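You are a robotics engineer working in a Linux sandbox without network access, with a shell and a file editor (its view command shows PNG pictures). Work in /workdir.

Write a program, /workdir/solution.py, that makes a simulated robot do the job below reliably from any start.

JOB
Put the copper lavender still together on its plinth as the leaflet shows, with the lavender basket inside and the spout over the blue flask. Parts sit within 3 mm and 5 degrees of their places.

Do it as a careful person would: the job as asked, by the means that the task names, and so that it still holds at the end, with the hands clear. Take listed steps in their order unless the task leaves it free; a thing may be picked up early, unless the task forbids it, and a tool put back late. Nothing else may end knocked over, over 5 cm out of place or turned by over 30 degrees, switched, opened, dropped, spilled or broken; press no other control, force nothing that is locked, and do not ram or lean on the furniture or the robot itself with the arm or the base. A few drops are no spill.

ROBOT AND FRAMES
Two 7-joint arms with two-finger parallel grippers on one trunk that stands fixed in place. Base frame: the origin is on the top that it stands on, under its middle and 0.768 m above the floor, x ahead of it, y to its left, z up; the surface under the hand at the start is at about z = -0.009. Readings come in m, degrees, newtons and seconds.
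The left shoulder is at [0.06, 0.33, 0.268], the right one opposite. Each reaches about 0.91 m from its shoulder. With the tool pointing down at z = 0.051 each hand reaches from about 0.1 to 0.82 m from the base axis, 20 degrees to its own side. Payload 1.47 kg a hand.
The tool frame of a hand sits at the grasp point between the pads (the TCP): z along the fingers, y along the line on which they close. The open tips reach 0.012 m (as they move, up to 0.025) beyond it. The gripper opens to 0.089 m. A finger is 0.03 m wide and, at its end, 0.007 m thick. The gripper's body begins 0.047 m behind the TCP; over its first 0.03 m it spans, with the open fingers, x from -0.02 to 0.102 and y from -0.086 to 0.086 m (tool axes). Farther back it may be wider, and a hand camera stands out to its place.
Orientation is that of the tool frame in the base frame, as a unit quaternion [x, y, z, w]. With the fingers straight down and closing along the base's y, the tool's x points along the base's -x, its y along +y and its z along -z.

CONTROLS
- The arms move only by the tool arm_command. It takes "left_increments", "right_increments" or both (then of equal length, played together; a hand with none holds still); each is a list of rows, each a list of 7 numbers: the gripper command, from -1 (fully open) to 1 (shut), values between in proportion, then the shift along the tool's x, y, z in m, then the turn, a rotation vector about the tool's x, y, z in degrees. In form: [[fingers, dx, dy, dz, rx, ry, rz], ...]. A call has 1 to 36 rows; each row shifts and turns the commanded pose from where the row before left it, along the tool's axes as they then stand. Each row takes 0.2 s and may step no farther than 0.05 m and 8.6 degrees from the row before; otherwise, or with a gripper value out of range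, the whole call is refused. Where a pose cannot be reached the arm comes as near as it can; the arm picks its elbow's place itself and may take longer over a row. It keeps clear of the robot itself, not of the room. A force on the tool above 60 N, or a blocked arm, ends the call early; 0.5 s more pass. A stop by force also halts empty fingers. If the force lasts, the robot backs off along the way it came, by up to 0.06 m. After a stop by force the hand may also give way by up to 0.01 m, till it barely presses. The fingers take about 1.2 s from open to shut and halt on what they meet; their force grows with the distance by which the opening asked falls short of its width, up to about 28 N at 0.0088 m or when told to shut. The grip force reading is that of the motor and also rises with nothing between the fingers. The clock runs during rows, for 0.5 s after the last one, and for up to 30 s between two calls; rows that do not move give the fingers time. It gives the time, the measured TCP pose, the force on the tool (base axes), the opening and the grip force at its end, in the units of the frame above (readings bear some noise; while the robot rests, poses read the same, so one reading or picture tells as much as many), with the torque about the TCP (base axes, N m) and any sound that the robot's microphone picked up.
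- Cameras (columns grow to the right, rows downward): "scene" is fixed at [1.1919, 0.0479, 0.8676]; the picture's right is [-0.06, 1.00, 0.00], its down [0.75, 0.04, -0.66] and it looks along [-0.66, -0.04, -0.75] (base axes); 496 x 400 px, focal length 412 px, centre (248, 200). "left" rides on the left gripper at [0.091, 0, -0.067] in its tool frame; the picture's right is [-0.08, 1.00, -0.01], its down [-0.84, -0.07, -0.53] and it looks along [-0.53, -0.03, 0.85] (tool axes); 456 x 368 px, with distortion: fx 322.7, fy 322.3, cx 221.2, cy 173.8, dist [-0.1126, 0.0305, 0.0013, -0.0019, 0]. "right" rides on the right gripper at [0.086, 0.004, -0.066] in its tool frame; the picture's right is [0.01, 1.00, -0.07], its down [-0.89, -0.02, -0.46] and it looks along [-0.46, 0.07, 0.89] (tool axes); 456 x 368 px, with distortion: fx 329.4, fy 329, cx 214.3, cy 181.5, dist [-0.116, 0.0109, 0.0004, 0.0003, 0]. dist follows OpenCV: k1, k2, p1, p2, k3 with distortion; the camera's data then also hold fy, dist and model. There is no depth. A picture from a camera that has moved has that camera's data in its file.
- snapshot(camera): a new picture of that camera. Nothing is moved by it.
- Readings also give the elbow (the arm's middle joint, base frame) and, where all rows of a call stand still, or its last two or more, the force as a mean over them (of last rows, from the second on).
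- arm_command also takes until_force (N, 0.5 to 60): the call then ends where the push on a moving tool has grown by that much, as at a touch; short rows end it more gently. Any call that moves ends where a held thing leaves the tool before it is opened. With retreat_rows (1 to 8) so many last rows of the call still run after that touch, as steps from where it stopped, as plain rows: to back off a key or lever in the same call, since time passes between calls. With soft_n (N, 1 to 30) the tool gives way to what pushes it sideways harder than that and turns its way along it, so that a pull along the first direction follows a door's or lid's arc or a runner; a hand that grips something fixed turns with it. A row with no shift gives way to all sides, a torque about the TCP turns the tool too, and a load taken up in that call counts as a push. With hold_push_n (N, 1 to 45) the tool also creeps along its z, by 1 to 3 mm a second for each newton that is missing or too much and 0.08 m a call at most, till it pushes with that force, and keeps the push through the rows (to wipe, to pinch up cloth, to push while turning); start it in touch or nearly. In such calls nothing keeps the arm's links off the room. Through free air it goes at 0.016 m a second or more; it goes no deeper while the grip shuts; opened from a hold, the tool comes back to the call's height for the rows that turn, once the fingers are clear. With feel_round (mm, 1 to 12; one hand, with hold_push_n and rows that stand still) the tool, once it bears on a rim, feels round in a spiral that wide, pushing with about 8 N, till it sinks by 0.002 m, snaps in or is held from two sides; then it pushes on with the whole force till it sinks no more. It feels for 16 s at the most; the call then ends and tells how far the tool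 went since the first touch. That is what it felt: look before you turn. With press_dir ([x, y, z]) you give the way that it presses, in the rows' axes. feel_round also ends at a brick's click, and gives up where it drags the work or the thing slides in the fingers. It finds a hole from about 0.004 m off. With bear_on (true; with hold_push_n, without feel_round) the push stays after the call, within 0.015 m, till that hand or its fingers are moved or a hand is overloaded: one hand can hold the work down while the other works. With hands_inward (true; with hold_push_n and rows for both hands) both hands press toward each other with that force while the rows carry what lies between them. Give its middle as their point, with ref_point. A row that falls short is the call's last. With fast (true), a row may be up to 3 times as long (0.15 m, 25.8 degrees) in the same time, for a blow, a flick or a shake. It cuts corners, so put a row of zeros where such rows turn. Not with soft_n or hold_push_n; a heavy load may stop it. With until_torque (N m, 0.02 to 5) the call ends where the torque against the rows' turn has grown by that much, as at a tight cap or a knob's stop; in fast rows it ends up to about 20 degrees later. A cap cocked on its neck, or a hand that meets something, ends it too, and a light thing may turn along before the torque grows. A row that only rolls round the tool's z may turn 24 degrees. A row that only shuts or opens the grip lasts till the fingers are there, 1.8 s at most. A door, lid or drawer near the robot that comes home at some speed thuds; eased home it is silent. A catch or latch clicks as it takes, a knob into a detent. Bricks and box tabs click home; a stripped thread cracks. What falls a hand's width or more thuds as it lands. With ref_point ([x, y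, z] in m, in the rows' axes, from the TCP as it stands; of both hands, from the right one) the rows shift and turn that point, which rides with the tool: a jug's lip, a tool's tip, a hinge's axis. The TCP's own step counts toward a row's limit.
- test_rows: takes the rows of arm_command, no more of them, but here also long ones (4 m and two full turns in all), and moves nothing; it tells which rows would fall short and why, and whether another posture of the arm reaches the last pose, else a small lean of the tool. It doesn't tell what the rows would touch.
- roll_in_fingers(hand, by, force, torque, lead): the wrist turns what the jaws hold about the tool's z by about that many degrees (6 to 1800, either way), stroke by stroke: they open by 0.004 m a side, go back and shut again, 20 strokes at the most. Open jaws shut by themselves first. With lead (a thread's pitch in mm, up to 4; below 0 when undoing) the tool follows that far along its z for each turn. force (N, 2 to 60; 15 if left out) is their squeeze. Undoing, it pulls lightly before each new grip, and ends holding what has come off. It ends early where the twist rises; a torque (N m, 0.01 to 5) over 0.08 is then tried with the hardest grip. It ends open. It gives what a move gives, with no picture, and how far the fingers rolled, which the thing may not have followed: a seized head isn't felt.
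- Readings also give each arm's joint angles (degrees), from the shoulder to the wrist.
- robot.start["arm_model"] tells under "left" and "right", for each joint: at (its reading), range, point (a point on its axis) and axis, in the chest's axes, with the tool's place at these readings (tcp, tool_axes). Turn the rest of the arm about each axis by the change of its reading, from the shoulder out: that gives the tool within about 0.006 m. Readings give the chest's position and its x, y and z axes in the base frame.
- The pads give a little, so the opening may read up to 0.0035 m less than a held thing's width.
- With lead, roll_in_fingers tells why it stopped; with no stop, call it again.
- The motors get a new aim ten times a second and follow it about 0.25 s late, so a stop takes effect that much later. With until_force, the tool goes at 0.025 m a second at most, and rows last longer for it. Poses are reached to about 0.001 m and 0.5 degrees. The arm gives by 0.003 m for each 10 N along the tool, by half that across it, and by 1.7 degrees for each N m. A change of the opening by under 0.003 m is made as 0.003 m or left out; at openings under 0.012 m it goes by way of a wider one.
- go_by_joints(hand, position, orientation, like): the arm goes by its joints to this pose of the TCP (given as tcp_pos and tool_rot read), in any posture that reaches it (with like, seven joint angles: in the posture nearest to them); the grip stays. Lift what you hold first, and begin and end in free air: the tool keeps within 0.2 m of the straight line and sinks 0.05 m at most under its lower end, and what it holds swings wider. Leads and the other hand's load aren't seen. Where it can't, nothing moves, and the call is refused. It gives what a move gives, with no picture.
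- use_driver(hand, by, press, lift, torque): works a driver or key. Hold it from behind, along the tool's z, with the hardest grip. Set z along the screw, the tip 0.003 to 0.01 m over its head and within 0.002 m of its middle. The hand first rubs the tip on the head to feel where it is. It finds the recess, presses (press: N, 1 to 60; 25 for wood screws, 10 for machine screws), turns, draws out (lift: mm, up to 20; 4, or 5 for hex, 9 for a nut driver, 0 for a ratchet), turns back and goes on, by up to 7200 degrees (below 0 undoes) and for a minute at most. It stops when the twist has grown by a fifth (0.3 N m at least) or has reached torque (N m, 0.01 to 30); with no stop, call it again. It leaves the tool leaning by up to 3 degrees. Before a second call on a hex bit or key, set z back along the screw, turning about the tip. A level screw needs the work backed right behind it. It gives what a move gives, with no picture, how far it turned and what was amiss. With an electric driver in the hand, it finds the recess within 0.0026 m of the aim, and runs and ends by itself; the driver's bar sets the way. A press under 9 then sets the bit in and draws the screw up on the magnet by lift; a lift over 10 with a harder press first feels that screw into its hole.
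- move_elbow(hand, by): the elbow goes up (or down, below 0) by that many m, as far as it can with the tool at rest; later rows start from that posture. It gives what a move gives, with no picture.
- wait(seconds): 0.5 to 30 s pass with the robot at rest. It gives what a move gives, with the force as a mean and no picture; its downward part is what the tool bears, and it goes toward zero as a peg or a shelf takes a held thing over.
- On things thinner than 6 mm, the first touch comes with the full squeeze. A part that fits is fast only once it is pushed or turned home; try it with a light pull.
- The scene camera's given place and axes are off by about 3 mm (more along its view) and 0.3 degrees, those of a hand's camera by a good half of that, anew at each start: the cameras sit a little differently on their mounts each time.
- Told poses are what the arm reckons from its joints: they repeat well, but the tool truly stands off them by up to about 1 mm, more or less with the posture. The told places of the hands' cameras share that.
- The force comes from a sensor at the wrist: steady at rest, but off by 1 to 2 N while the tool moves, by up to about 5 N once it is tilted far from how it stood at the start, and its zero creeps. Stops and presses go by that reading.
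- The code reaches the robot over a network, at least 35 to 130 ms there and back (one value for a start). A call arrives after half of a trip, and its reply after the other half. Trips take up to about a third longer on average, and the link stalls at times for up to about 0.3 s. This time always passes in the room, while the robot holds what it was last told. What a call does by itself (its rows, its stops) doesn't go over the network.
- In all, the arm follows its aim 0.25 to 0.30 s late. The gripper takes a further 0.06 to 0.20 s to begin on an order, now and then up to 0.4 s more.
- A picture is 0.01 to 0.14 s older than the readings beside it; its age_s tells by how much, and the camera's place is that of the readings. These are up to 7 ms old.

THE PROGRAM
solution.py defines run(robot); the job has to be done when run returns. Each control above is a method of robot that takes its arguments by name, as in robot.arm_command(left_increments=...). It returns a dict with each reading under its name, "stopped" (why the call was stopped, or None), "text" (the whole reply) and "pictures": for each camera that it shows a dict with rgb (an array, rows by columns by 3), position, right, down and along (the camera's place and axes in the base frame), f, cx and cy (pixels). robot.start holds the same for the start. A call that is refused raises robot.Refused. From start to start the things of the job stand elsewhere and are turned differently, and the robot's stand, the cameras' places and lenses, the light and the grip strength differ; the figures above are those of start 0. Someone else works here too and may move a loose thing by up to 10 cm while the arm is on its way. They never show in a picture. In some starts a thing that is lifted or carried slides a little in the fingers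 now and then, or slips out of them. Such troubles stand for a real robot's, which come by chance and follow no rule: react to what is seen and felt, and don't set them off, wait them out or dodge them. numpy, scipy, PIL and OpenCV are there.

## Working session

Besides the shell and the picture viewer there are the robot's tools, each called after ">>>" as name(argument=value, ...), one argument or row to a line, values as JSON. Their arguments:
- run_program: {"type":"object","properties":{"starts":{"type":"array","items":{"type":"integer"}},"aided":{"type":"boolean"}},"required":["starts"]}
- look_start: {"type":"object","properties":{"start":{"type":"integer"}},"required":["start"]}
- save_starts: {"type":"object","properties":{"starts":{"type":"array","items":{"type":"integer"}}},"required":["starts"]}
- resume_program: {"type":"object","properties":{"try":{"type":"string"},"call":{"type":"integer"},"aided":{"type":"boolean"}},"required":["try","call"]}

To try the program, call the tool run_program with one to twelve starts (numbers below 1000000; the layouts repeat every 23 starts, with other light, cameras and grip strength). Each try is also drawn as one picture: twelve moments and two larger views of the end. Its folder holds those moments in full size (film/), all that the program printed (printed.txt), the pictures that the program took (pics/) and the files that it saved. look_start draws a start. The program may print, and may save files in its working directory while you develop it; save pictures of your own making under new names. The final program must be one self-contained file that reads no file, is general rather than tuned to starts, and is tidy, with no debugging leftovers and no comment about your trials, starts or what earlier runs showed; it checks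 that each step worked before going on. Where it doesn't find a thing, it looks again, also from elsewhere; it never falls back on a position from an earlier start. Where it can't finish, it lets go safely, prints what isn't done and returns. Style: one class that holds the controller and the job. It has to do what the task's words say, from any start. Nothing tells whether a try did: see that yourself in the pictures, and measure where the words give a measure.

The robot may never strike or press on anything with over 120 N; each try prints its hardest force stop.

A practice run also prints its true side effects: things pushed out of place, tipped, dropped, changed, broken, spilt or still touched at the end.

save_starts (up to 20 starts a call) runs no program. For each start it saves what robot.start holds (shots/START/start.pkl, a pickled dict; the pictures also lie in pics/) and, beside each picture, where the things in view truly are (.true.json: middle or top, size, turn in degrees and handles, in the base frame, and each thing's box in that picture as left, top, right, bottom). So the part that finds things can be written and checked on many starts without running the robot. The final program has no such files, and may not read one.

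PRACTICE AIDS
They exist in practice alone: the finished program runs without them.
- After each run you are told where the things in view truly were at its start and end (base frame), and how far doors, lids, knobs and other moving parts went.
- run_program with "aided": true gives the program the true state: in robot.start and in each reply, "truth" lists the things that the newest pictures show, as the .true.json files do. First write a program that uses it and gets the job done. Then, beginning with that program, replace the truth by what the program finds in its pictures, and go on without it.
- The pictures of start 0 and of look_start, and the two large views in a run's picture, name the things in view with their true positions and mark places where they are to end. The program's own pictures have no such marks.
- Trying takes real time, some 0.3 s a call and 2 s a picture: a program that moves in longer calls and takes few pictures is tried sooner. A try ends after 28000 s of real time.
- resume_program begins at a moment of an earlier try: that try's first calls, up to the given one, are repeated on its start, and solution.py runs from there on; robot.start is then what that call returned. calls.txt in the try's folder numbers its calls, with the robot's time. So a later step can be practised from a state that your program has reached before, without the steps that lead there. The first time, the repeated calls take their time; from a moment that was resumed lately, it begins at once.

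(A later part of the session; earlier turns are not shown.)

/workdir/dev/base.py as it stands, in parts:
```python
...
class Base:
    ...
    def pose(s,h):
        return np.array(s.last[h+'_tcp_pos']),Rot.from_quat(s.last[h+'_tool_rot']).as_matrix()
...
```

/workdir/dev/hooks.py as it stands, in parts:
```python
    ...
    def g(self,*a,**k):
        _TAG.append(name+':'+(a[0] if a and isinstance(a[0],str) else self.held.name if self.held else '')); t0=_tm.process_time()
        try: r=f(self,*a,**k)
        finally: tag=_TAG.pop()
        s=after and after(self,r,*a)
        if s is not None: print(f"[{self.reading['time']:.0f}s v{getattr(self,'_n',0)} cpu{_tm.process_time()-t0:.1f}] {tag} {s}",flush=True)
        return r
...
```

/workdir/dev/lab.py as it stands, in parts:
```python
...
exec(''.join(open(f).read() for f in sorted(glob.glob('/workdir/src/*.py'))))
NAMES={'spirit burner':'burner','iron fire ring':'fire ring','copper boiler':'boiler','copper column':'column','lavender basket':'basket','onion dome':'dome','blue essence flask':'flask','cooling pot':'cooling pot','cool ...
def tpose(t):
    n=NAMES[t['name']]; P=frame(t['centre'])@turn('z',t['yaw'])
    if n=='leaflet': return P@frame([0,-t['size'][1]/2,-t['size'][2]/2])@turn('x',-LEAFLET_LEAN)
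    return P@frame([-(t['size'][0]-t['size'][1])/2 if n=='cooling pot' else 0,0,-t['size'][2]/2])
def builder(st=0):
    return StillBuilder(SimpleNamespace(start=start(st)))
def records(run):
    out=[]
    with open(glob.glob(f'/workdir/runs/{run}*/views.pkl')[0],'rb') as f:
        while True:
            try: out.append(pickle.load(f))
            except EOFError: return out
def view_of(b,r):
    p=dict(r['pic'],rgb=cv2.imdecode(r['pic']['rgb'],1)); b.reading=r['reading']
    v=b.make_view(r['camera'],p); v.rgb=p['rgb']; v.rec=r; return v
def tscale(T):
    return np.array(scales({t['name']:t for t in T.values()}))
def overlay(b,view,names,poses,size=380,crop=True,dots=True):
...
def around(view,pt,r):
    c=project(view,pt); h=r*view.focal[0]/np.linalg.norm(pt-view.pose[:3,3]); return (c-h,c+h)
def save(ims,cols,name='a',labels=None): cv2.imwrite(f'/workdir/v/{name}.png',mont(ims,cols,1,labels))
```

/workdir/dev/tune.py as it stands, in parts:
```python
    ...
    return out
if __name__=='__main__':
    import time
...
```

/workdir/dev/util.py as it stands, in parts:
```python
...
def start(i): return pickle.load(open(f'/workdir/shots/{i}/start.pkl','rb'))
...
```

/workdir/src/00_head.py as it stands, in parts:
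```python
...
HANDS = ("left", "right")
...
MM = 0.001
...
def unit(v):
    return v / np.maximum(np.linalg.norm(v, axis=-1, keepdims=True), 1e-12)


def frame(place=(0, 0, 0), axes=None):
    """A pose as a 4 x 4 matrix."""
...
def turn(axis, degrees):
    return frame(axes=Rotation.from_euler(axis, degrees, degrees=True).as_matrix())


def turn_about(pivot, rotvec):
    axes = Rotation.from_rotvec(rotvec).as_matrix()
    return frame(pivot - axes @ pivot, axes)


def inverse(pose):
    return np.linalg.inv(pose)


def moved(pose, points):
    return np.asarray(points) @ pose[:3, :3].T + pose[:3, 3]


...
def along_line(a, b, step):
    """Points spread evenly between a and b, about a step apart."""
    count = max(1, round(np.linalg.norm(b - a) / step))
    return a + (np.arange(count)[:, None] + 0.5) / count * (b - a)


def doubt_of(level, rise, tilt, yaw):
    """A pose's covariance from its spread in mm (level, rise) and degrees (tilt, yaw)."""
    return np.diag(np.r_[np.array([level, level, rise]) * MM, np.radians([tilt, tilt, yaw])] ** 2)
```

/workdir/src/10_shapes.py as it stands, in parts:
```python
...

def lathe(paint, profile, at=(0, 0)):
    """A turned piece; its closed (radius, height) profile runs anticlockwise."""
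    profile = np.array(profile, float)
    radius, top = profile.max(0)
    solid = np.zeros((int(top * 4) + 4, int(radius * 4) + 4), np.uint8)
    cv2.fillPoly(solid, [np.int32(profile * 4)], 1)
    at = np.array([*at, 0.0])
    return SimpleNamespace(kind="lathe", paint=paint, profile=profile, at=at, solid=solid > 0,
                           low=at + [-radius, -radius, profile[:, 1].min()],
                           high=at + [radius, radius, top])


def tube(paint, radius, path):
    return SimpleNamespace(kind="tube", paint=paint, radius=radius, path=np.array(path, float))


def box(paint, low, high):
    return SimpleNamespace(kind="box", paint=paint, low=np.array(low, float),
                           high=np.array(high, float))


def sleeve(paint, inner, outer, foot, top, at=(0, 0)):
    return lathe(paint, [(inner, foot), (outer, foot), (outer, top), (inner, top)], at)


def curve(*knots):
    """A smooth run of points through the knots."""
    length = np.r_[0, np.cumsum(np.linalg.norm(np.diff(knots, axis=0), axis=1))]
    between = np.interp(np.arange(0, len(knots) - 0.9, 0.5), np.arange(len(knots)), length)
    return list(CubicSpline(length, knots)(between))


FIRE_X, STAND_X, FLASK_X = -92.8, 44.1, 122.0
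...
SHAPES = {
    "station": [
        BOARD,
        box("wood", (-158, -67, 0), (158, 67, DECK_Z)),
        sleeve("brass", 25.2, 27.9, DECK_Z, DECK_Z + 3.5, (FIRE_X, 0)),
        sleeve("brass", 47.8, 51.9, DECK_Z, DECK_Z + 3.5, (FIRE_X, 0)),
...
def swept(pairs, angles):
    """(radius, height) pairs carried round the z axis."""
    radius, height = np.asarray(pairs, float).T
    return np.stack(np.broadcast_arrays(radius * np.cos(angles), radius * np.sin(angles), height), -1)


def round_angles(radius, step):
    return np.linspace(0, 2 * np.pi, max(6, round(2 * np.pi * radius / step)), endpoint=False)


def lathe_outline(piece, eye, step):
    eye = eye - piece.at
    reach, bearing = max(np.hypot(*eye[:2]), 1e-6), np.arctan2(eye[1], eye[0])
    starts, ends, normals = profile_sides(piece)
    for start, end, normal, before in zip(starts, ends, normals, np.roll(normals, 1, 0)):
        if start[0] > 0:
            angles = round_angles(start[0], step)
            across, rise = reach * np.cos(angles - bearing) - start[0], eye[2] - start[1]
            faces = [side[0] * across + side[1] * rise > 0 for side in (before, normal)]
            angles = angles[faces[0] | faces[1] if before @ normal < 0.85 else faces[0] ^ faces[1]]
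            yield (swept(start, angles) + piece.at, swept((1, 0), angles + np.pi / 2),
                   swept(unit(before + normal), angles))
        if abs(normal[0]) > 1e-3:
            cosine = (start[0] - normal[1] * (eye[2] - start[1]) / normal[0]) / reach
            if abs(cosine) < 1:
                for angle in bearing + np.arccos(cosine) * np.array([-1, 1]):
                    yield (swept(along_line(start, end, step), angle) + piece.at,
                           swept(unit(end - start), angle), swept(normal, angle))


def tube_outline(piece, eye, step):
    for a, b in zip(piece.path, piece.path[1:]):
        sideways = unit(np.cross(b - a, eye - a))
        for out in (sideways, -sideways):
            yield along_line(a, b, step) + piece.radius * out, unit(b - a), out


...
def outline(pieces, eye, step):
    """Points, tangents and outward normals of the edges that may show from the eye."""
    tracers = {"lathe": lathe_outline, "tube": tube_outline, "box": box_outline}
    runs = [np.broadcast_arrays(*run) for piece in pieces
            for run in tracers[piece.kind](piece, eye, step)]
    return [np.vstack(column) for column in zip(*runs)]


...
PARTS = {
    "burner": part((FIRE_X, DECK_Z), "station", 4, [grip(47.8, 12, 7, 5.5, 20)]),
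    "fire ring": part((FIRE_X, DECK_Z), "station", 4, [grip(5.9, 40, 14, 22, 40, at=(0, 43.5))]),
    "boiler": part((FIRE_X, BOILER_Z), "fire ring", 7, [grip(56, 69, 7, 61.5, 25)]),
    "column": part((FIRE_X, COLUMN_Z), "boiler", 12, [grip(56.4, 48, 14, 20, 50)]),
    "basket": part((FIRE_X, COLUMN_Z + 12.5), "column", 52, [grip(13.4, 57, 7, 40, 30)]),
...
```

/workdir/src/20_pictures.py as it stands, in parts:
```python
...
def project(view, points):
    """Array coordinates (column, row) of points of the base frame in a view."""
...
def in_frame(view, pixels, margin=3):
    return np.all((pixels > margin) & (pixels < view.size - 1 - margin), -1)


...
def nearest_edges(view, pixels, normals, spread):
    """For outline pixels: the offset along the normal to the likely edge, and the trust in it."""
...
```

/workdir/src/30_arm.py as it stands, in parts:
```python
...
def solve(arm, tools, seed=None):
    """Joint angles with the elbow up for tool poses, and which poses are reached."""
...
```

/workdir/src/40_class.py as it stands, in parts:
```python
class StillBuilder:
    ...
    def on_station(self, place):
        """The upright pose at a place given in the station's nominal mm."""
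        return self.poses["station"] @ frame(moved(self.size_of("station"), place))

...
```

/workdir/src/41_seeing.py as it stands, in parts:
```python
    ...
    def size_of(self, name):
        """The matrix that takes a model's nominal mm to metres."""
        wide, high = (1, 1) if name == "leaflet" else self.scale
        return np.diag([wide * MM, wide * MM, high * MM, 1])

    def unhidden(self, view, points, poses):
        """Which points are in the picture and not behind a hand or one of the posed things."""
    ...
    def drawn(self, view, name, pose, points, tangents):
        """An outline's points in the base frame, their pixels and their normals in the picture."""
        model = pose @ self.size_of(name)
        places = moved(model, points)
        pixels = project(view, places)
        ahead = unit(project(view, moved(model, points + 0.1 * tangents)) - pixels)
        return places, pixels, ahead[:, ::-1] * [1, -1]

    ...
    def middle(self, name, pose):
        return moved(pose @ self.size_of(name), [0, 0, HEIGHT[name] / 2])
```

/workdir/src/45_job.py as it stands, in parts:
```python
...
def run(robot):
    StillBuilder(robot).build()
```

View /workdir/v/a.png

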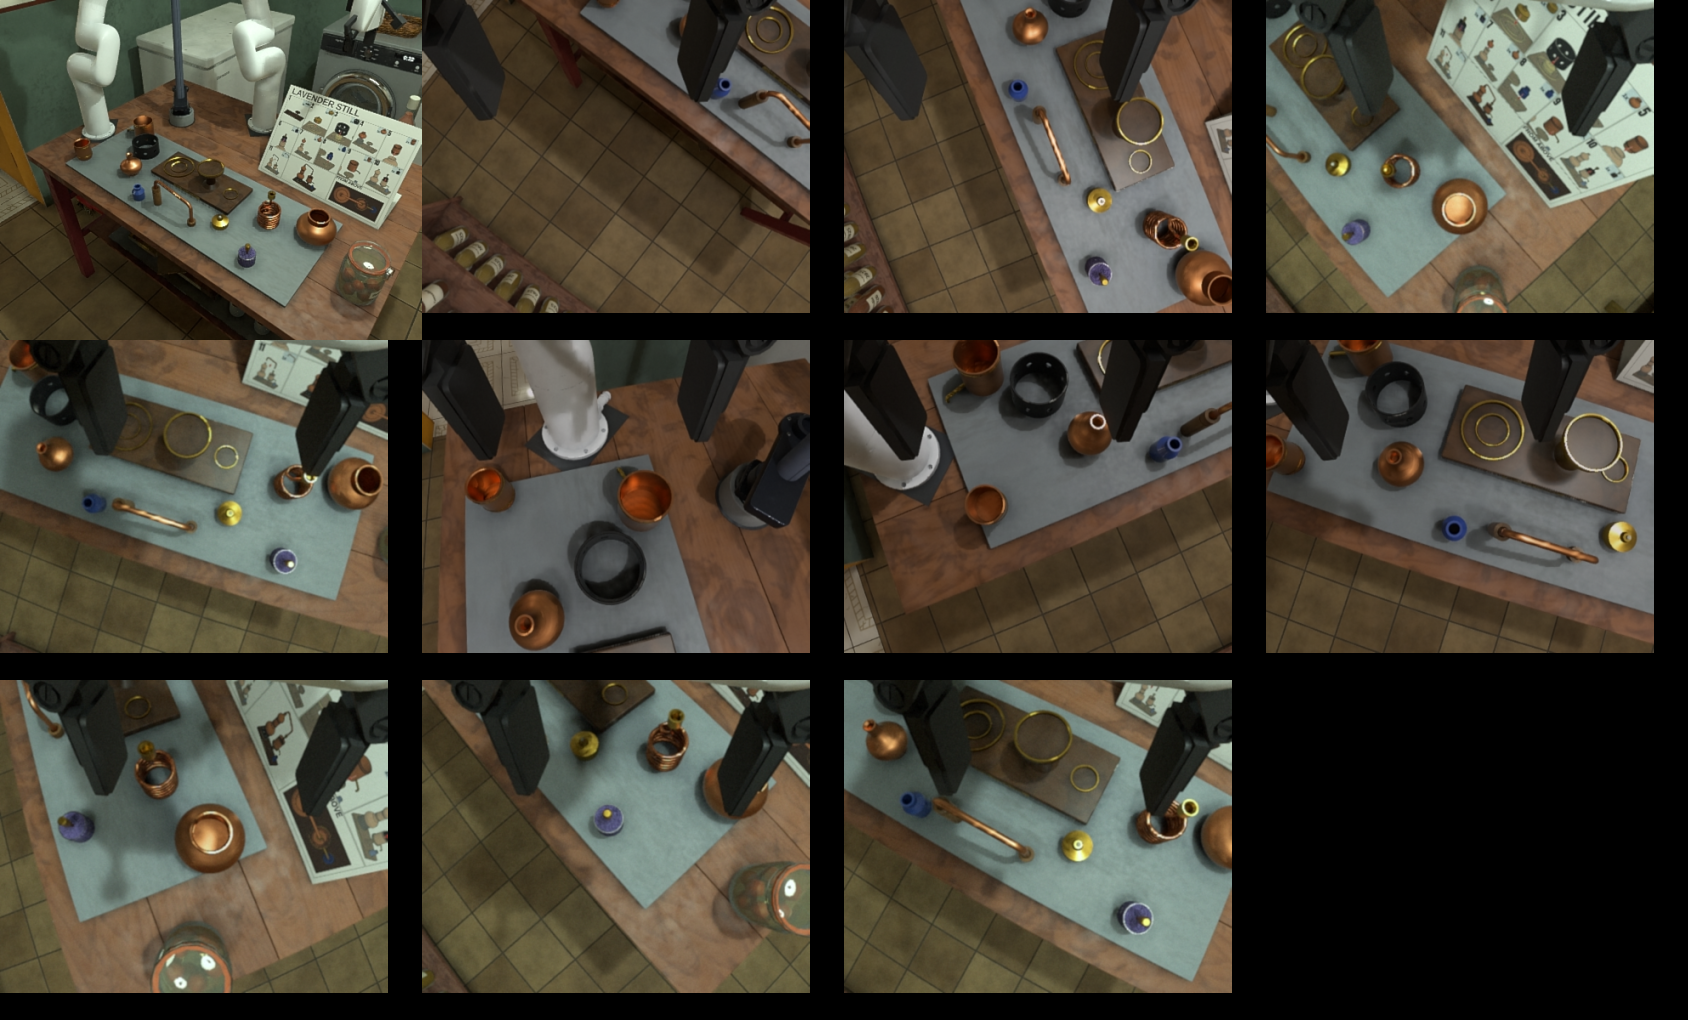

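```bash
cd /workdir/dev && cat > t.py <<'EOF'
from lab import *
ims=[]
for run in('009_start3','009_start7'):
  R=records(run); b=builder(12); T=R[-1]['truth']; b.scale=tscale(T); b.poses={n:tpose(t) for n,t in T.items()}
  for n in ('burner','boiler','dome','basket','coil') if run[-1]=='3' else ('flask','cooling pot','pipe','column','fire ring','coil'):
    for r in [r for r in R if r['tag']=='part:'+n][(0 if n=='coil' else 1):]:
        v=view_of(b,r); ims.append(overlay(b,v,[n],b.poses,310,dots=False))
save(ims,6)
EOF
python3 t.py
```

```text
(no output)
```

View /workdir/v/a.png

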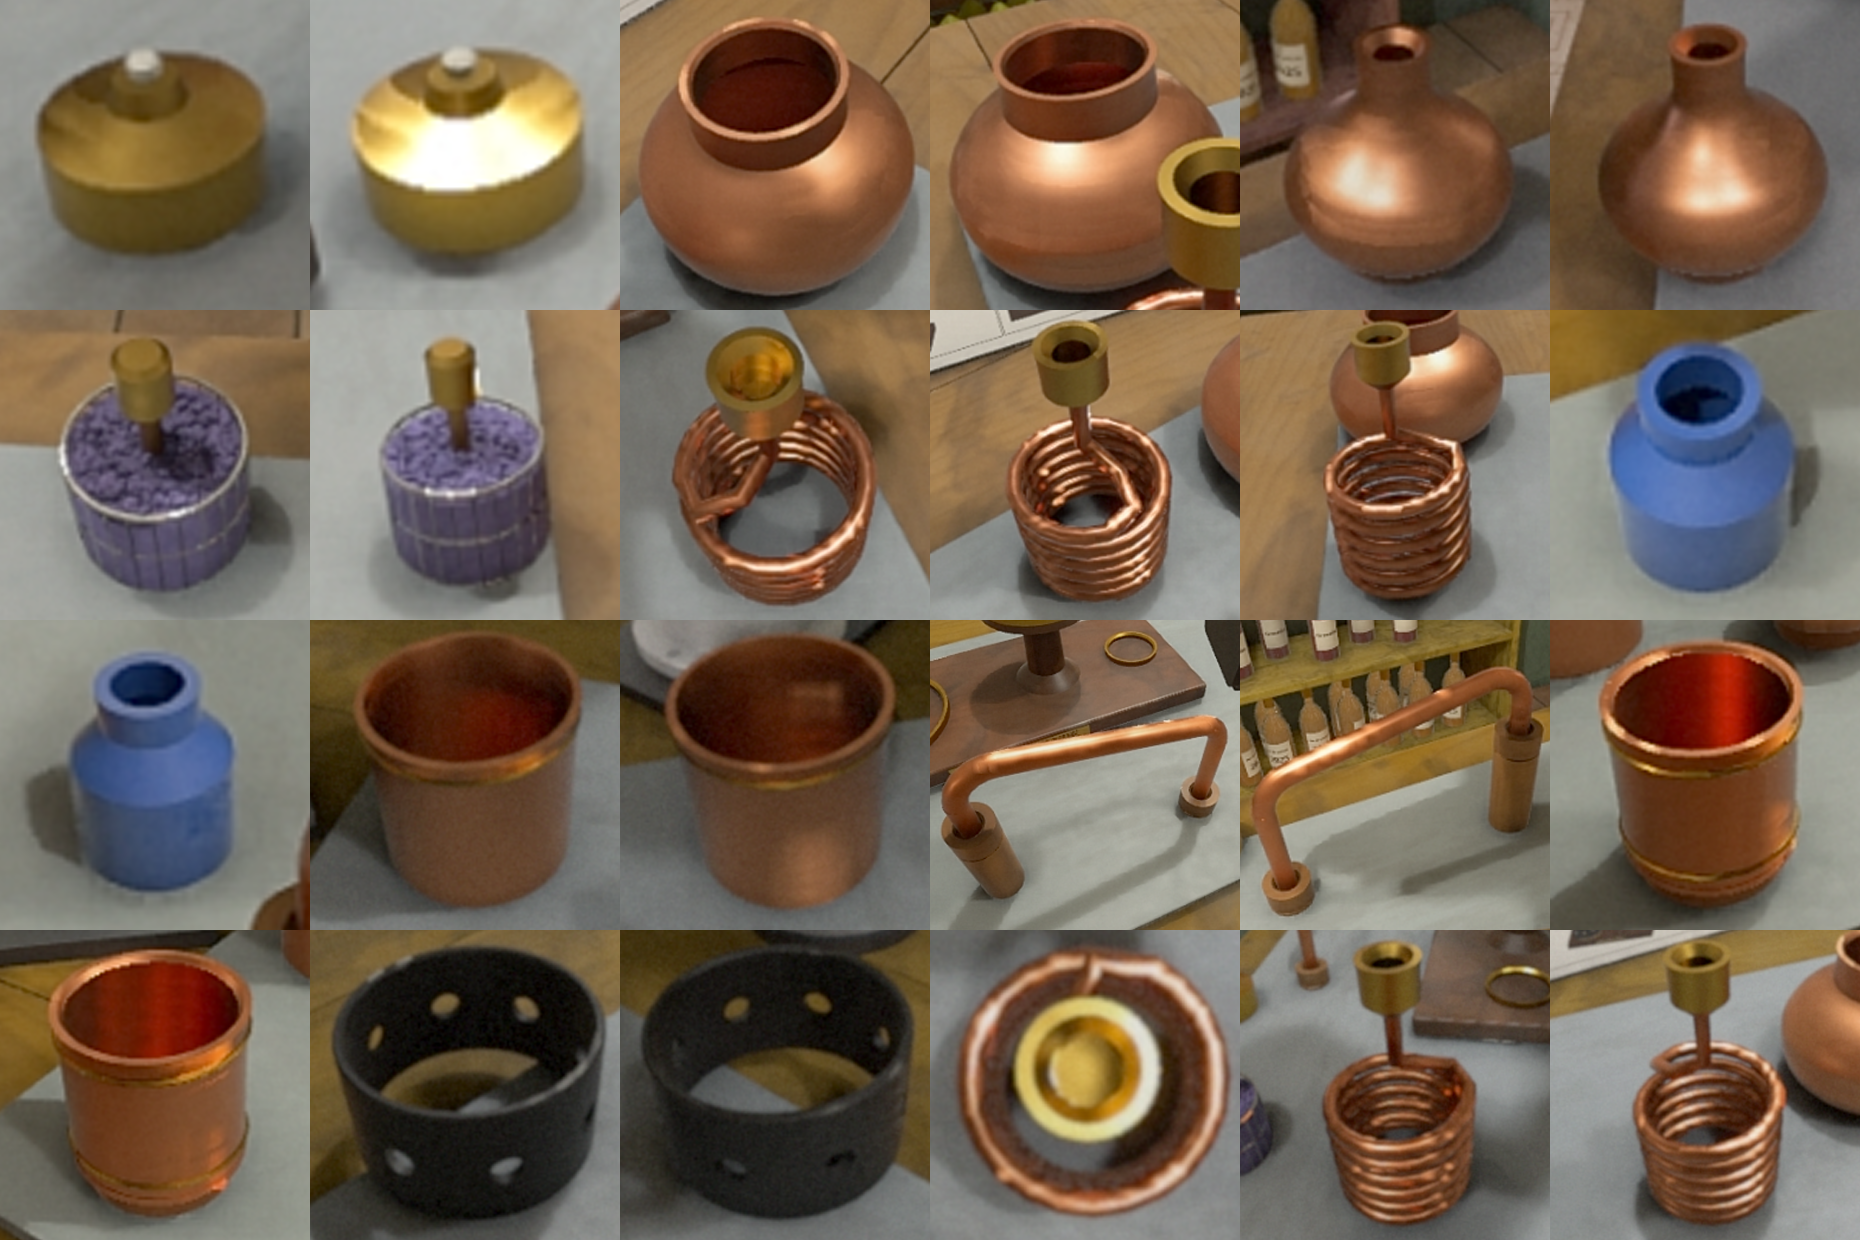

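```bash
cd /workdir/dev && cat > t.py <<'EOF'
from lab import *
ims=[]
for run in('009_start3','009_start7'):
  R=records(run); b=builder(12); T=R[-1]['truth']; b.scale=tscale(T); b.poses={n:tpose(t) for n,t in T.items()}
  C=[r for r in R if r['tag']=='close']
  v=view_of(b,C[3 if run[-1]=='7' else 7])
  for pt,r in (((FIRE_X,0,18),.06),((STAND_X,0,55),.06),((FLASK_X,0,18),.05)):
      ims.append(overlay(b,v,['station'],b.poses,440,around(v,b.on_station(pt)[:3,3],r),dots=False))
  im=(255*(v.rgb[::-1,::-1,::-1]/255.)**0.55).astype(np.uint8)
  ims.append(cv2.resize(im[:190,-190:],(440,440),interpolation=cv2.INTER_CUBIC))
save(ims,4)
EOF
python3 t.py
```

```text
(no output)
```

View /workdir/v/a.png

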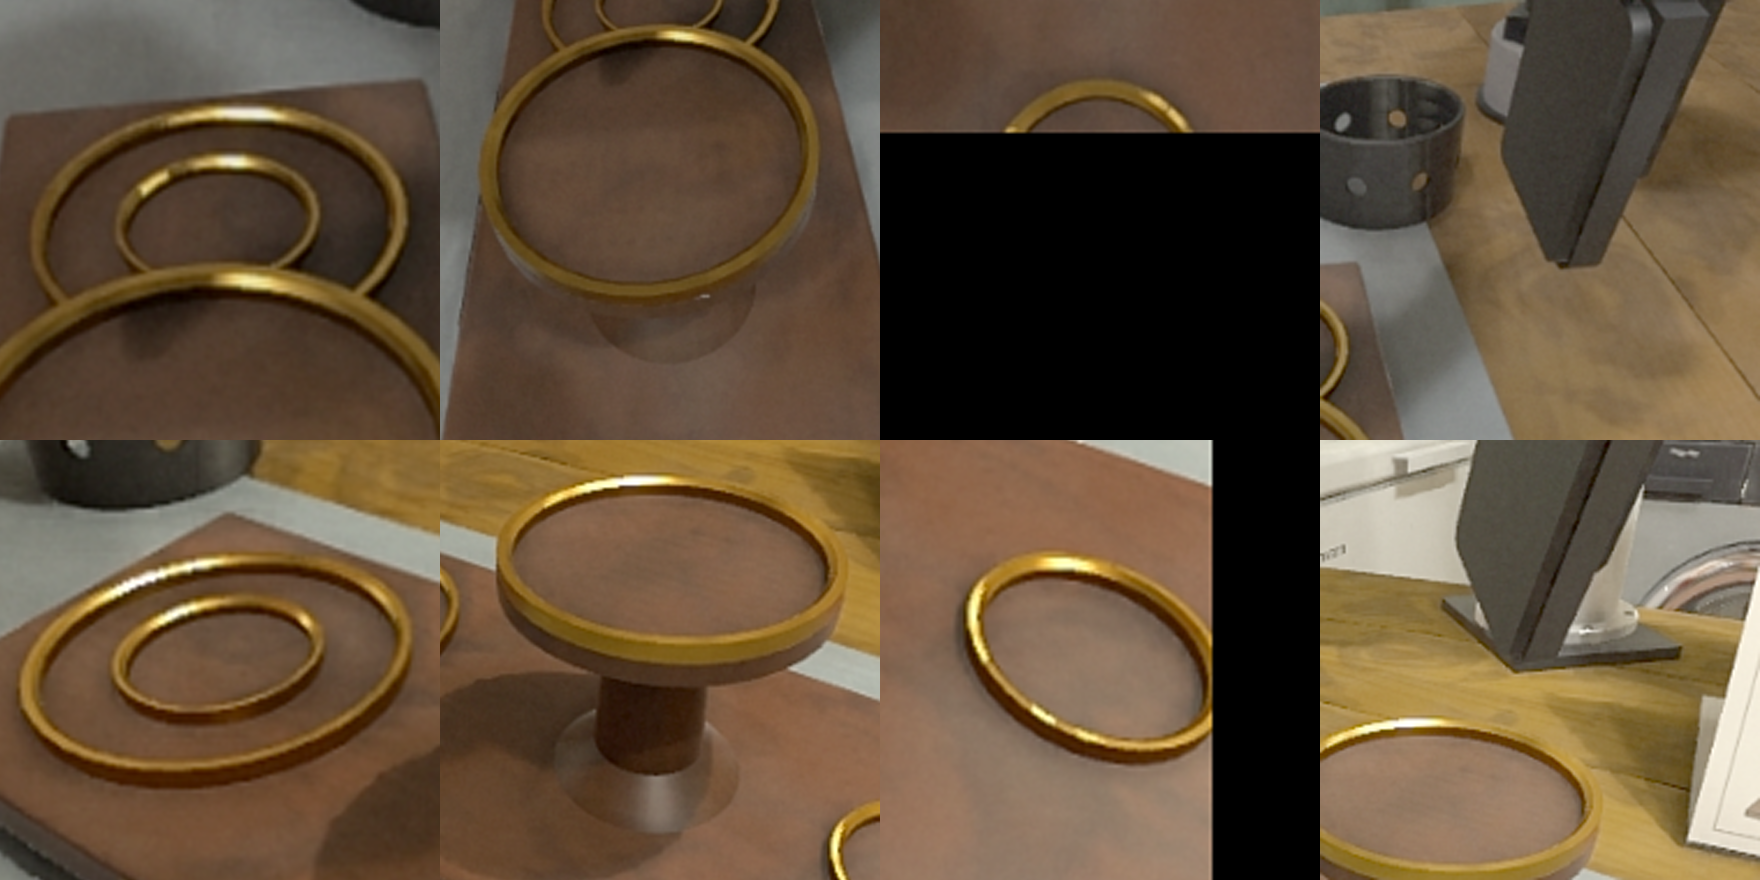

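```bash
cd /workdir && python3 - <<'EOF'
s=open('src/10_shapes.py').read()
s=s.replace('''def lathe(paint, profile, at=(0, 0)):
    """A turned piece; its closed (radius, height) profile runs anticlockwise."""
''','''def lathe(paint, profile, at=(0, 0), lines="creases"):
    """A turned piece; its closed (radius, height) profile runs anticlockwise.

    lines tells what to look for in pictures: all "creases", the "contour" or just the "flanks".
    """
''')
s=s.replace('''solid=solid > 0,
                           low=at''','''solid=solid > 0,
                           lines=lines, low=at''')
s=s.replace('''def sleeve(paint, inner, outer, foot, top, at=(0, 0)):
    return lathe(paint, [(inner, foot), (outer, foot), (outer, top), (inner, top)], at)
''','''def sleeve(paint, inner, outer, foot, top, **options):
    return lathe(paint, [(inner, foot), (outer, foot), (outer, top), (inner, top)], **options)


def seat(x, inner, outer, foot, top):
    """A low brass rim with a chamfer inside."""
    return lathe("brass", [(inner, foot), (outer, foot), (outer, top), (inner + 1.5, top),
                           (inner, top - 1.5)], (x, 0), "contour")
''')
s=s.replace('''        if start[0] > 0:
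            angles = round_angles''','''        if start[0] > 0 and piece.lines != "flanks":
            angles = round_angles''')
s=s.replace('''            angles = angles[faces[0] | faces[1] if before @ normal < 0.85 else faces[0] ^ faces[1]]
''','''            creased = piece.lines == "creases" and before @ normal < 0.85
            angles = angles[faces[0] | faces[1] if creased else faces[0] ^ faces[1]]
''')
s=s.replace('''    for a, b in zip(piece.path, piece.path[1:]):
        sideways = unit(np.cross(b - a, eye - a))
        for out in (sideways, -sideways):
            yield along_line(a, b, step) + piece.radius * out, unit(b - a), out
''','''    points, tangents = along_path(piece.path, step)
    sideways = unit(np.cross(tangents, eye - points))
    for out in (sideways, -sideways):
        yield points + piece.radius * out, tangents, out
''')
s=s.replace('''        for a, b in zip(piece.path, piece.path[1:]):
            across = np.linalg.svd((b - a)[None])[2][1:]
            for out in swept((1, 0), round_angles(piece.radius, step))[:, :2] @ across:
                yield along_line(a, b, step) + piece.radius * out, out
''','''        points, tangents = along_path(piece.path, step)
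        across = np.linalg.svd(tangents[:, None])[2][:, 1:]
        for way in swept((1, 0), round_angles(piece.radius, step))[:, :2]:
            yield points + piece.radius * way @ across, way @ across
''')
open('src/10_shapes.py','w').write(s)
s=open('src/00_head.py').read()
s=s.replace('''def doubt_of(''','''def along_path(path, step):
    """Points spread evenly along a polyline, and its direction at each."""
    sides = np.diff(path, axis=0)
    lengths = np.r_[0, np.cumsum(np.linalg.norm(sides, axis=1))]
    gone = along_line(lengths[:1], lengths[-1:], step)
    side = np.searchsorted(lengths, gone[:, 0]) - 1
    return path[side] + (gone - lengths[side, None]) * unit(sides[side]), unit(sides[side])


def doubt_of(''')
open('src/00_head.py','w').write(s)
EOF
cat > dev/calib.py <<'EOF'
from lab import *
import lab,os,json
PV=json.load(open('/workdir/dev/params.json')) if os.path.exists('/workdir/dev/params.json') else {}
P0={}; USED=[]
def P(k,v,s=1.0):
    P0[k]=(v,s); USED.append(k); return PV.setdefault(k,v)
def helix(r,a0,a1,z0,z1):
    t=np.linspace(0,1,25); a=np.radians(a0+(a1-a0)*t); return list(np.c_[r*np.cos(a),r*np.sin(a),z0+(z1-z0)*t])
def shape(n):
    if n=='station':
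        D=P('deck',15.5); F=P('fire_x',-92.8); S=P('stand_x',44.1); SZ=P('stand_z',85); so=P('st_o',41); pr=P('post_r',13.5)
        px,py=P('peg_x',28.8),P('peg_y',-153.1); pegs=[(px+s*P('pipe_half',68.45,.3),py) for s in(-1,1)]; ro=P('peg_o',11.5); ri=P('peg_i',8)
        return [box('slate',(-P('bx',430.8),P('by0',-210.6),-11.7),(P('bx',430.8),P('by1',114.8),0)),
          box('wood',(-P('px',158),-P('py',67),0),(P('px',158),P('py',67),D)),
          seat(F,P('bs_i',25.2),P('bs_o',27.9),D,P('bs_t',19)),seat(F,P('rs_i',47.8),P('rs_o',51.9),D,P('rs_t',19.5)),
          seat(P('flask_x',122),P('fs_i',20.5),P('fs_o',23.4),D,P('fs_t',19)),
          lathe('wood',[(0,D),(P('foot_r',23),D),(pr,P('foot_t',24,3)),(pr,72),(so,P('plate_z',79,2)),(so,SZ),(0,SZ)],(S,0),'contour'),
          seat(S,P('st_i',37.6),so,SZ,P('st_t',89.6,.3)),
          sleeve('wood',ri,ro,0,P('peg_t',67.2,.3),at=pegs[0]),sleeve('wood',ri,ro,0,P('peg_t2',15),at=pegs[1])]
    if n=='burner':
        r=P('bu_r',23.9); c=P('bu_c',7.5); t=P('bu_t',30)
        return [lathe('brass',[(0,0),(r,0),(r,P('bu_z1',17.5)),(c,P('bu_z2',25)),(c,t),(0,t)]),sleeve('paper',0,P('bu_w',3),t,P('bu_top',34.7,.3),lines='contour')]
    if n=='fire ring': return [sleeve('iron',P('ri_i',40.6),P('ri_o',46.5),0,P('ri_t',52.8,.3))]
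    if n=='boiler':
        o=P('bo_o',28.2); i=P('bo_i',25.2); t=P('bo_t',77,.3)
        return [lathe('copper',[(0,0),(39,0),(39,7),*curve((P('bo_r0',46),7),(P('bo_r1',51.5),17),(P('bo_r2',53.6),29),(P('bo_r3',50),42),(P('bo_r4',41),53),(o,P('bo_z',60.5,2))),(o,t),(i,t),(i,60),(49,30),(36,3),(0,3)])]
    if n=='column':
        o=P('co_o',28.2); i=P('co_i',25.2); z=P('co_z',11.5); s=P('co_s',23.9); t=P('co_t',64.4,.3); f=P('co_f',12.5,3)
        return [lathe('copper',[(0,0),(s,0),(s,z),(P('co_o2',28.2),z),(o,t),(i,t),(P('co_i2',25.2),f),(0,f)])]
    if n=='basket':
        t=P('ba_t',32.5); k=P('ba_k',6.7); s=P('ba_s',2.7); z=P('ba_z',50,2)
        return [lathe('lavender',[(0,0),(P('ba_r0',22.8),0),(P('ba_r',22.8),t),(0,t)],lines='contour'),lathe('brass',[(0,t),(s,t),(s,z-3),(k,z),(k,P('ba_z2',64)),(5,65.4),(0,65.4)],lines='contour')]
    if n=='dome':
        s=P('do_s',23.9); o=P('do_o',10.9); t=P('do_t',77,.3); i=P('do_i2',6.6)
        return [lathe('copper',[(0,0),(s,0),(s,11.5),*curve((P('do_r0',28.2),11.5),(P('do_r1',34),20),(P('do_r2',36.3),29),(P('do_r3',32.5),40),(P('do_r4',21),51),(P('do_r5',13.5),60),(o,64)),(o,t),(P('do_i',8),t),(i,P('do_z',74)),(i,64),(0,64)])]
    if n=='flask':
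        r=P('fl_r',19.1); t=P('fl_t',48.1,.3); i=P('fl_i',8)
        return [lathe('blue',[(0,0),(r,0),(r,P('fl_z1',27)),(P('fl_n',11),P('fl_z2',37)),(P('fl_o',11.7),t),(i,t),(i,20),(0,20)])]
    if n=='cooling pot':
        o=P('po_o',36.4); i=P('po_i',33.3); t=P('po_t',72.1,.3); f=P('po_f',3); x=P('sp_x',77.9)
        return [lathe('copper',[(0,0),(P('po_o2',36.4),0),(o,t),(i,t),(P('po_i2',33.3),f),(0,f)]),tube('brass',P('sp_r',3),[(37,0,P('sp_z0',19)),(x-7,0,P('sp_z1',16.5)),(x-2,0,P('sp_z2',14)),(x,0,10),(x,0,4)])]
    if n=='coil':
        r=P('cl_r',28); w=P('cl_w',2.9); o=P('cu_o',10.9); t=P('cu_t',115.4,.3); z=P('cu_z',97,2); i=P('cu_i2',6.6); zt=P('cl_t',56,3)
        return [sleeve('copper',r-2,P('cl_o',30.5),6,46,lines='flanks'),
          tube('copper',w,[*helix(r,330*HAND,0,zt-P('cl_p',7.5),zt),(P('cl_mx',14,.01),P('cl_my',0,3),P('cl_mz',62,3)),(0,0,P('cl_z',68,3)),(0,0,z-3)]),
          lathe('brass',[(0,z-4),(o,z),(o,t),(P('cu_i',8.5),t),(i,P('cu_z2',112)),(i,P('cu_f',102)),(0,P('cu_f',102))])]
    if n=='pipe':
        h=P('pipe_half',68.45,.3)
        return [tube('copper',P('pi_r',5.3),[(-h,0,52),*curve((-h,0,80),(P('pi_x1',-63),0,P('pi_z1',92)),(-49,0,P('pi_z2',96.6))),*curve((55,0,P('pi_z3',75)),(P('pi_x4',65),0,P('pi_z4',69)),(h,0,58)),(h,0,0)])]
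HAND=1
ALL=['station',*PARTS]; OWN={}
def refresh():
    for n in ALL:
        USED.clear(); SHAPES[n]=shape(n); OWN[n]=sorted(set(USED))
refresh()
def load(run):
    R=records(run); b=builder(12); T=R[-1]['truth']; b.s0=tscale(T); b.scale=b.s0.copy()
    b.views=[view_of(b,r) for r in R if r['tag'] in('mid','close') or r['tag'][:4]=='part']
    b.bodies={}
    for v in b.views:
        del v.colours; v.keys={}
        for n,t in v.rec['truth'].items():
            k=(n,*np.round(np.array(t['centre'])*1000).astype(int))
            for k2 in b.bodies:
                if k2[0]==n and np.abs(np.subtract(k2[1:],k[1:])).max()<=1: k=k2
            b.bodies.setdefault(k,dict(p0=tpose(t),x=np.zeros(3),tilt=t['tilt'] or (n not in('pipe','station') and abs(tpose(t)[2,3]-tpose(T['station'])[2,3])>0.003))); v.keys[n]=k
        v.x=np.zeros(6)
    b.z0=np.mean([d['p0'][2,3] for k,d in b.bodies.items() if k[0] not in('pipe','leaflet') and not d['tilt']]); b.z=0; b.m={h:np.zeros(6) for h in HANDS}
    return b
def bpose(b,k):
    d=b.bodies[k]; p=frame([*d['x'][:2],0])@d['p0']@turn('z',np.degrees(d['x'][2]))
    if k[0]!='leaflet' and not d['tilt']: p[2,3]=b.z0+b.z+(0.0037*b.scale[1] if k[0]=='pipe' else 0)
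    return p
def place(b,v):
    m=b.m[v.camera]; p=v.told@frame(m[:3])@turn_about(np.zeros(3),m[3:]); v.pose=frame(v.x[:3])@turn_about(p[:3,3],v.x[3:])@p
    return {n:bpose(b,k) for n,k in v.keys.items()}
def step(B,spread,free=True):
    names=sorted(P0); pi={k:i for i,k in enumerate(names)}; NP=len(names)
    alt={}
    for n in ALL if free else ():
        for k in OWN[n]:
            PV[k]+=1e-4; alt[n,k]=shape(n); PV[k]-=1e-4
    Hs=np.diag([1/P0[k][1]**2 for k in names]); gs=np.array([(P0[k][0]-PV[k])/P0[k][1]**2 for k in names]); back=[]; sup={n:[] for n in ALL}
    for b in B:
        sig=[.0003,.0012,.002]; x=[b.z,*(b.scale-b.s0)]; slot={}
        for h in HANDS: slot[h]=len(x); x+=list(b.m[h]); sig+=[.002]*3+[.004]*3
        for k,d in b.bodies.items(): slot[k]=len(x); x+=list(d['x']); sig+=[.0003,.0003,.005] if k[0]!='coil' else [.002,.002,.005]
        for i,v in enumerate(b.views): slot[i]=len(x); x+=list(v.x); sig+=[.0004]*3+[.001]*3
        N=len(x); H=np.zeros((N+NP,N+NP)); g=np.zeros(N+NP); H[:N,:N]=np.diag(1/np.array(sig)**2); g[:N]=-np.array(x)/np.array(sig)**2
        for i,v in enumerate(b.views):
            poses=place(b,v)
            for n in ALL:
                if n not in poses or b.bodies[v.keys[n]]['tilt']: continue
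                if n!='station' and (np.linalg.norm(poses[n][:3,3]-v.pose[:3,3])>0.33 or not in_frame(v,project(v,b.middle(n,poses[n])))): continue
                model=poses[n]@b.size_of(n); eye=moved(inverse(model),v.pose[:3,3]); st=3*np.linalg.norm(eye-[0,0,40])/v.focal[0]
                pts,tg,out=outline(SHAPES[n],eye,st); L=len(pts)
                sh=b.unhidden(v,moved(model,pts+.7*out),poses)&(np.abs(np.sum(tg*unit(eye-pts),1))<.95)
                if sh.sum()<10: continue
                pts,tg=pts[sh],tg[sh]; pl,px,nr=b.drawn(v,n,poses[n],pts,tg); off,tr=nearest_edges(v,px,nr,spread); sup[n].append(tr.mean())
                rate=np.sum((project(v,pl+1e-5*np.eye(3)[:,None])-px)*nr,2).T/1e-5; tw=np.cross(pl-v.pose[:3,3],rate); ax=v.pose[:3,:3]
                cols=[rate[:,2:],((rate@poses[n][:3,:3])*pts*MM)@[[1,0],[1,0],[0,1]],-rate@ax,-tw@ax,rate[:,:2],np.cross(pl-poses[n][:3,3],rate)[:,2:],-rate,-tw]
                idx=[0,1,2,*range(slot[v.camera],slot[v.camera]+6),*range(slot[v.keys[n]],slot[v.keys[n]]+3),*range(slot[i],slot[i]+6)]
                for k in OWN[n] if free else ():
                    p2=outline(alt[n,k],eye,st)[0]
                    if len(p2)!=L: continue
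                    d=np.clip((p2[sh]-pts)/1e-4,-5,5); cols.append(np.sum(rate*(d@model[:3,:3].T),1)[:,None]); idx.append(N+pi[k])
                J=np.hstack(cols); W=J.T*tr/max(spread,1.2)**2
                H[np.ix_(idx,idx)]+=W@J; g[idx]+=W@off
        A=np.linalg.solve(H[:N,:N],np.c_[H[:N,N:],g[:N]]); Hs+=H[N:,N:]-H[N:,:N]@A[:,:-1]; gs+=g[N:]-H[N:,:N]@A[:,-1]; back.append((A,slot))
    dp=np.linalg.solve(Hs,gs)*1.4*free
    for k in names: PV[k]+=dp[pi[k]]
    for b,(A,slot) in zip(B,back):
        d=1.4*A[:,-1]-A[:,:-1]@dp; b.z+=d[0]; b.scale+=d[1:3]
        for h in HANDS: b.m[h]+=d[slot[h]:slot[h]+6]
        for k,e in b.bodies.items(): e['x']+=d[slot[k]:slot[k]+3]
        for i,v in enumerate(b.views): v.x+=d[slot[i]:slot[i]+6]
    refresh(); print(spread,'maxstep %.2f'%np.abs(dp).max(),np.array([np.mean(s) for s in sup.values()]),flush=True)
def state(B): return [(b.z,b.scale,b.m,b.bodies,[v.x for v in b.views]) for b in B]
def restore(B):
    for b,(z,s,m,bo,xs) in zip(B,pickle.load(open('/workdir/dev/calib.pkl','rb'))):
        b.z,b.scale,b.m,b.bodies=z,s,m,bo
        for v,x in zip(b.views,xs): v.x=x
RUNS=['009_start%s/'%s for s in (1,3,6,7,9,10)]
if __name__=='__main__':
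    B=[load(r) for r in RUNS]
    if os.path.exists('calib.pkl'): restore(B)
    else:
        for s in (3,2,1.5,1.5): step(B,s,False)
    for s in map(float,sys.argv[1:]): step(B,s)
    json.dump(PV,open('params.json','w')); pickle.dump(state(B),open('calib.pkl','wb'))
    for n in ALL: print(n,' '.join(f'{k}={PV[k]:.2f}' for k in OWN[n]))
    for b in B: print('z %.2f'%(b.z*1e3),(b.scale-b.s0)*100,*[np.r_[m[:3]*1e3,np.degrees(m[3:])] for m in b.m.values()],np.sqrt(np.mean([v.x**2 for v in b.views],0))*1e3)
EOF
sed -i "s#runs/{run}\*/views.pkl#runs/{run}*views.pkl' if run[-1]=='/' else f'/workdir/runs/{run}*/views.pkl#" dev/lab.py
cd dev && time python3 calib.py
```

```text
Traceback (most recent call last):
  File "/workdir/dev/calib.py", line 1, in <module>
    from lab import *
  File "/workdir/dev/lab.py", line 5, in <module>
    exec(''.join(open(f).read() for f in sorted(glob.glob('/workdir/src/*.py'))))
    ~~~~^^^^^^^^^^^^^^^^^^^^^^^^^^^^^^^^^^^^^^^^^^^^^^^^^^^^^^^^^^^^^^^^^^^^^^^^^
  File "<string>", line 146, in <module>
TypeError: sleeve() takes 5 positional arguments but 6 were given

real	0m0.413s
user	0m0.513s
sys	0m0.045s
```

```bash
cd /workdir && sed -i -E 's/(sleeve\("brass".*), \((FIRE_X|FLASK_X|STAND_X), 0\)\)/\1, at=(\2, 0))/; s/, PEGS\[([01])\]\)/, at=PEGS[\1])/' src/10_shapes.py && cd dev && time python3 calib.py && cat > t.py <<'EOF'
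from calib import *
B=[load(r) for r in RUNS]; restore(B)
ims=[]
for b in B:
  for v in b.views:
    if v.rec['tag']=='part:coil' and len(ims)<12:
        P_=place(b,v); ims.append(overlay(b,v,['coil'],P_,310,around(v,moved(P_['coil'],[0,0,.05]),.042)))
save(ims,6)
EOF
python3 t.py
```

```text
3 maxstep 0.00 [0.83 0.84 0.79 0.85 0.9  0.84 0.84 0.82 0.85 0.81 0.8 ]
2 maxstep 0.00 [0.85 0.85 0.72 0.87 0.89 0.85 0.83 0.84 0.84 0.75 0.8 ]
1.5 maxstep 0.00 [0.83 0.84 0.64 0.85 0.85 0.83 0.8  0.83 0.8  0.68 0.76]
1.5 maxstep 0.00 [0.83 0.85 0.64 0.86 0.85 0.83 0.8  0.83 0.8  0.69 0.76]
station bs_i=25.20 bs_o=27.90 bs_t=19.00 bx=430.80 by0=-210.60 by1=114.80 deck=15.50 fire_x=-92.80 flask_x=122.00 foot_r=23.00 foot_t=24.00 fs_i=20.50 fs_o=23.40 fs_t=19.00 peg_i=8.00 peg_o=11.50 peg_t=67.20 peg_t2=15.00 peg_x=28.80 peg_y=-153.10 pipe_half=68.45 plate_z=79.00 post_r=13.50 px=158.00 py=67.00 rs_i=47.80 rs_o=51.90 rs_t=19.50 st_i=37.60 st_o=41.00 st_t=89.60 stand_x=44.10 stand_z=85.00
burner bu_c=7.50 bu_r=23.90 bu_t=30.00 bu_top=34.70 bu_w=3.00 bu_z1=17.50 bu_z2=25.00
fire ring ri_i=40.60 ri_o=46.50 ri_t=52.80
boiler bo_i=25.20 bo_o=28.20 bo_r0=46.00 bo_r1=51.50 bo_r2=53.60 bo_r3=50.00 bo_r4=41.00 bo_t=77.00 bo_z=60.50
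column co_f=12.50 co_i=25.20 co_i2=25.20 co_o=28.20 co_o2=28.20 co_s=23.90 co_t=64.40 co_z=11.50
basket ba_k=6.70 ba_r=22.80 ba_r0=22.80 ba_s=2.70 ba_t=32.50 ba_z=50.00 ba_z2=64.00
dome do_i=8.00 do_i2=6.60 do_o=10.90 do_r0=28.20 do_r1=34.00 do_r2=36.30 do_r3=32.50 do_r4=21.00 do_r5=13.50 do_s=23.90 do_t=77.00 do_z=74.00
flask fl_i=8.00 fl_n=11.00 fl_o=11.70 fl_r=19.10 fl_t=48.10 fl_z1=27.00 fl_z2=37.00
cooling pot po_f=3.00 po_i=33.30 po_i2=33.30 po_o=36.40 po_o2=36.40 po_t=72.10 sp_r=3.00 sp_x=77.90 sp_z0=19.00 sp_z1=16.50 sp_z2=14.00
coil cl_mx=14.00 cl_my=0.00 cl_mz=62.00 cl_o=30.50 cl_p=7.50 cl_r=28.00 cl_t=56.00 cl_w=2.90 cl_z=68.00 cu_f=102.00 cu_i=8.50 cu_i2=6.60 cu_o=10.90 cu_t=115.40 cu_z=97.00 cu_z2=112.00
pipe pi_r=5.30 pi_x1=-63.00 pi_x4=65.00 pi_z1=92.00 pi_z2=96.60 pi_z3=75.00 pi_z4=69.00 pipe_half=68.45
z 0.60 [-0.33 -1.47] [ 1.72 -0.98  0.74 -0.18  0.09 -0.07] [ 2.15 -0.91  2.18 -0.1  -0.09 -0.06] [0.4  0.47 0.47 0.86 0.82 0.58]
z 1.07 [-0.45 -1.27] [ 0.3  -0.81 -0.86 -0.19 -0.01  0.02] [ 1.1  -0.91 -2.32 -0.06  0.21  0.34] [0.43 0.5  0.61 1.01 0.83 0.72]
z 0.89 [-0.42 -1.48] [ 1.45 -1.76  1.4   0.03  0.19  0.03] [ 0.51 -1.77 -1.56 -0.01 -0.07 -0.04] [0.36 0.53 0.49 0.76 1.01 0.8 ]
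z 1.00 [-0.32 -1.7 ] [ 0.73 -0.59  1.16  0.04  0.07  0.08] [-0.76 -0.56  1.76 -0.19 -0.09  0.09] [0.35 0.43 0.56 1.04 1.02 0.85]
z 0.46 [-0.49 -1.13] [ 0.81  0.72 -0.42 -0.03  0.04 -0.05] [-1.33 -2.99 -3.11 -0.09 -0.17 -0.07] [0.36 0.36 0.43 0.79 0.81 0.85]
z 0.33 [-0.54 -1.57] [ 2.01  0.21  1.46 -0.06  0.14 -0.07] [-0.38 -1.44 -0.81 -0.14 -0.03  0.02] [0.43 0.48 0.51 0.84 0.96 0.8 ]
real	0m26.964s
user	0m28.850s
sys	0m0.839s
```

View /workdir/v/a.png

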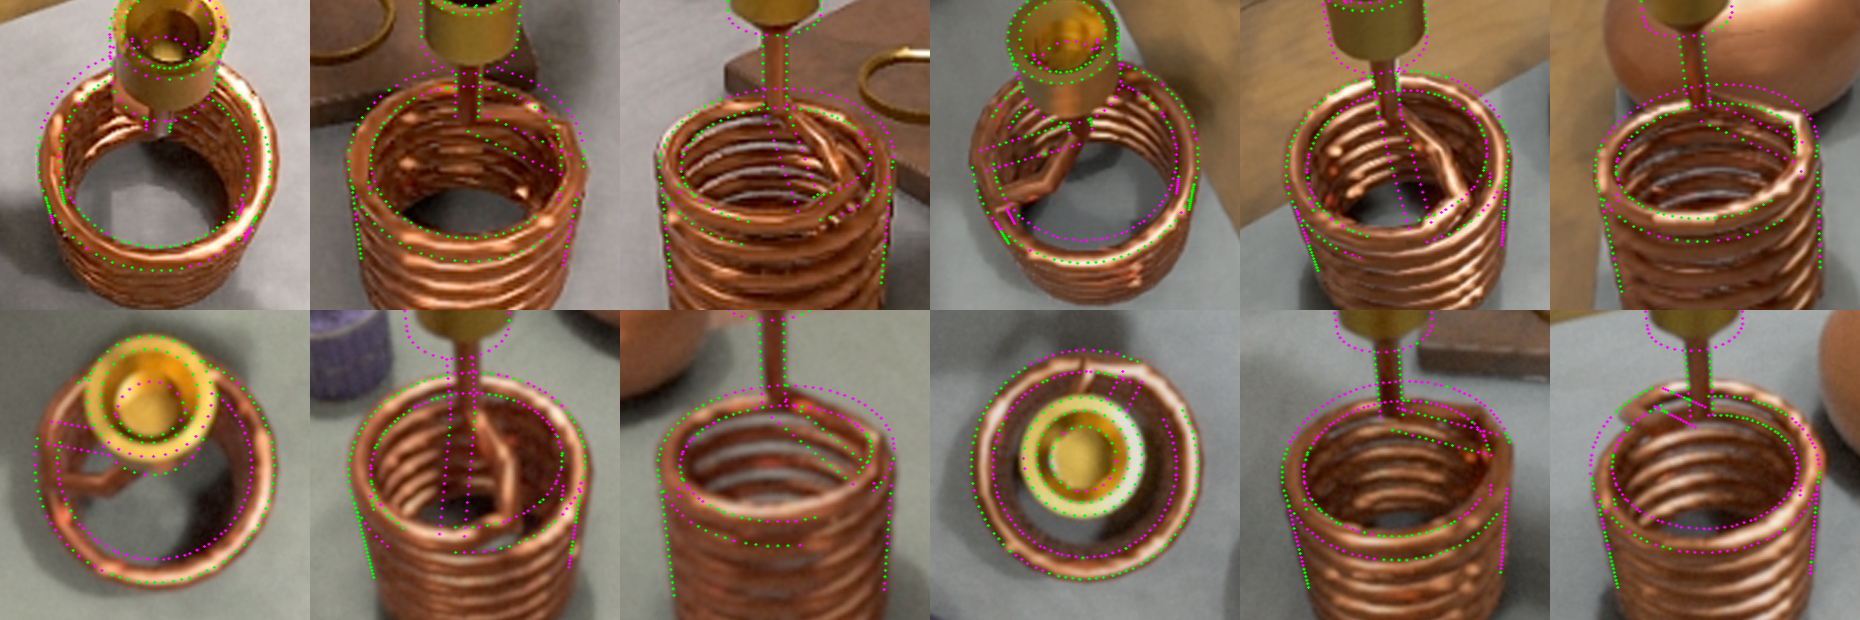

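```bash
cd /workdir/dev && rm params.json && python3 - <<'EOF'
s=open('calib.py').read()
s=s.replace("helix(r,330*HAND,0,zt-P('cl_p',7.5),zt),(P('cl_mx',14,.01),P('cl_my',0,3),P('cl_mz',62,3))","helix(r,-320,0,zt-P('cl_p',7.5),zt),(P('cl_kx',28.5),P('cl_ky',8.5,3),P('cl_kz',55,3)),(P('cl_mx',15,3),P('cl_my',9,3),P('cl_mz',60,3))")
s=s.replace("P('cl_t',56,3)","P('cl_t',53.5,3)").replace("P('cu_z',97,2)","P('cu_z',100,2)").replace("(0,z-4),(o,z)","(0,z-5),(o,z)")
open('calib.py','w').write(s)
EOF
time python3 calib.py 3 3 2 2 2 1.5 1.5 1.5 1.2 1.2 1.2 1 1 1 1 | tail -22
```

```text
Still running in the background as job /tmp/bash_jobs.1000/1d341af36b51 (pid 2455).
```

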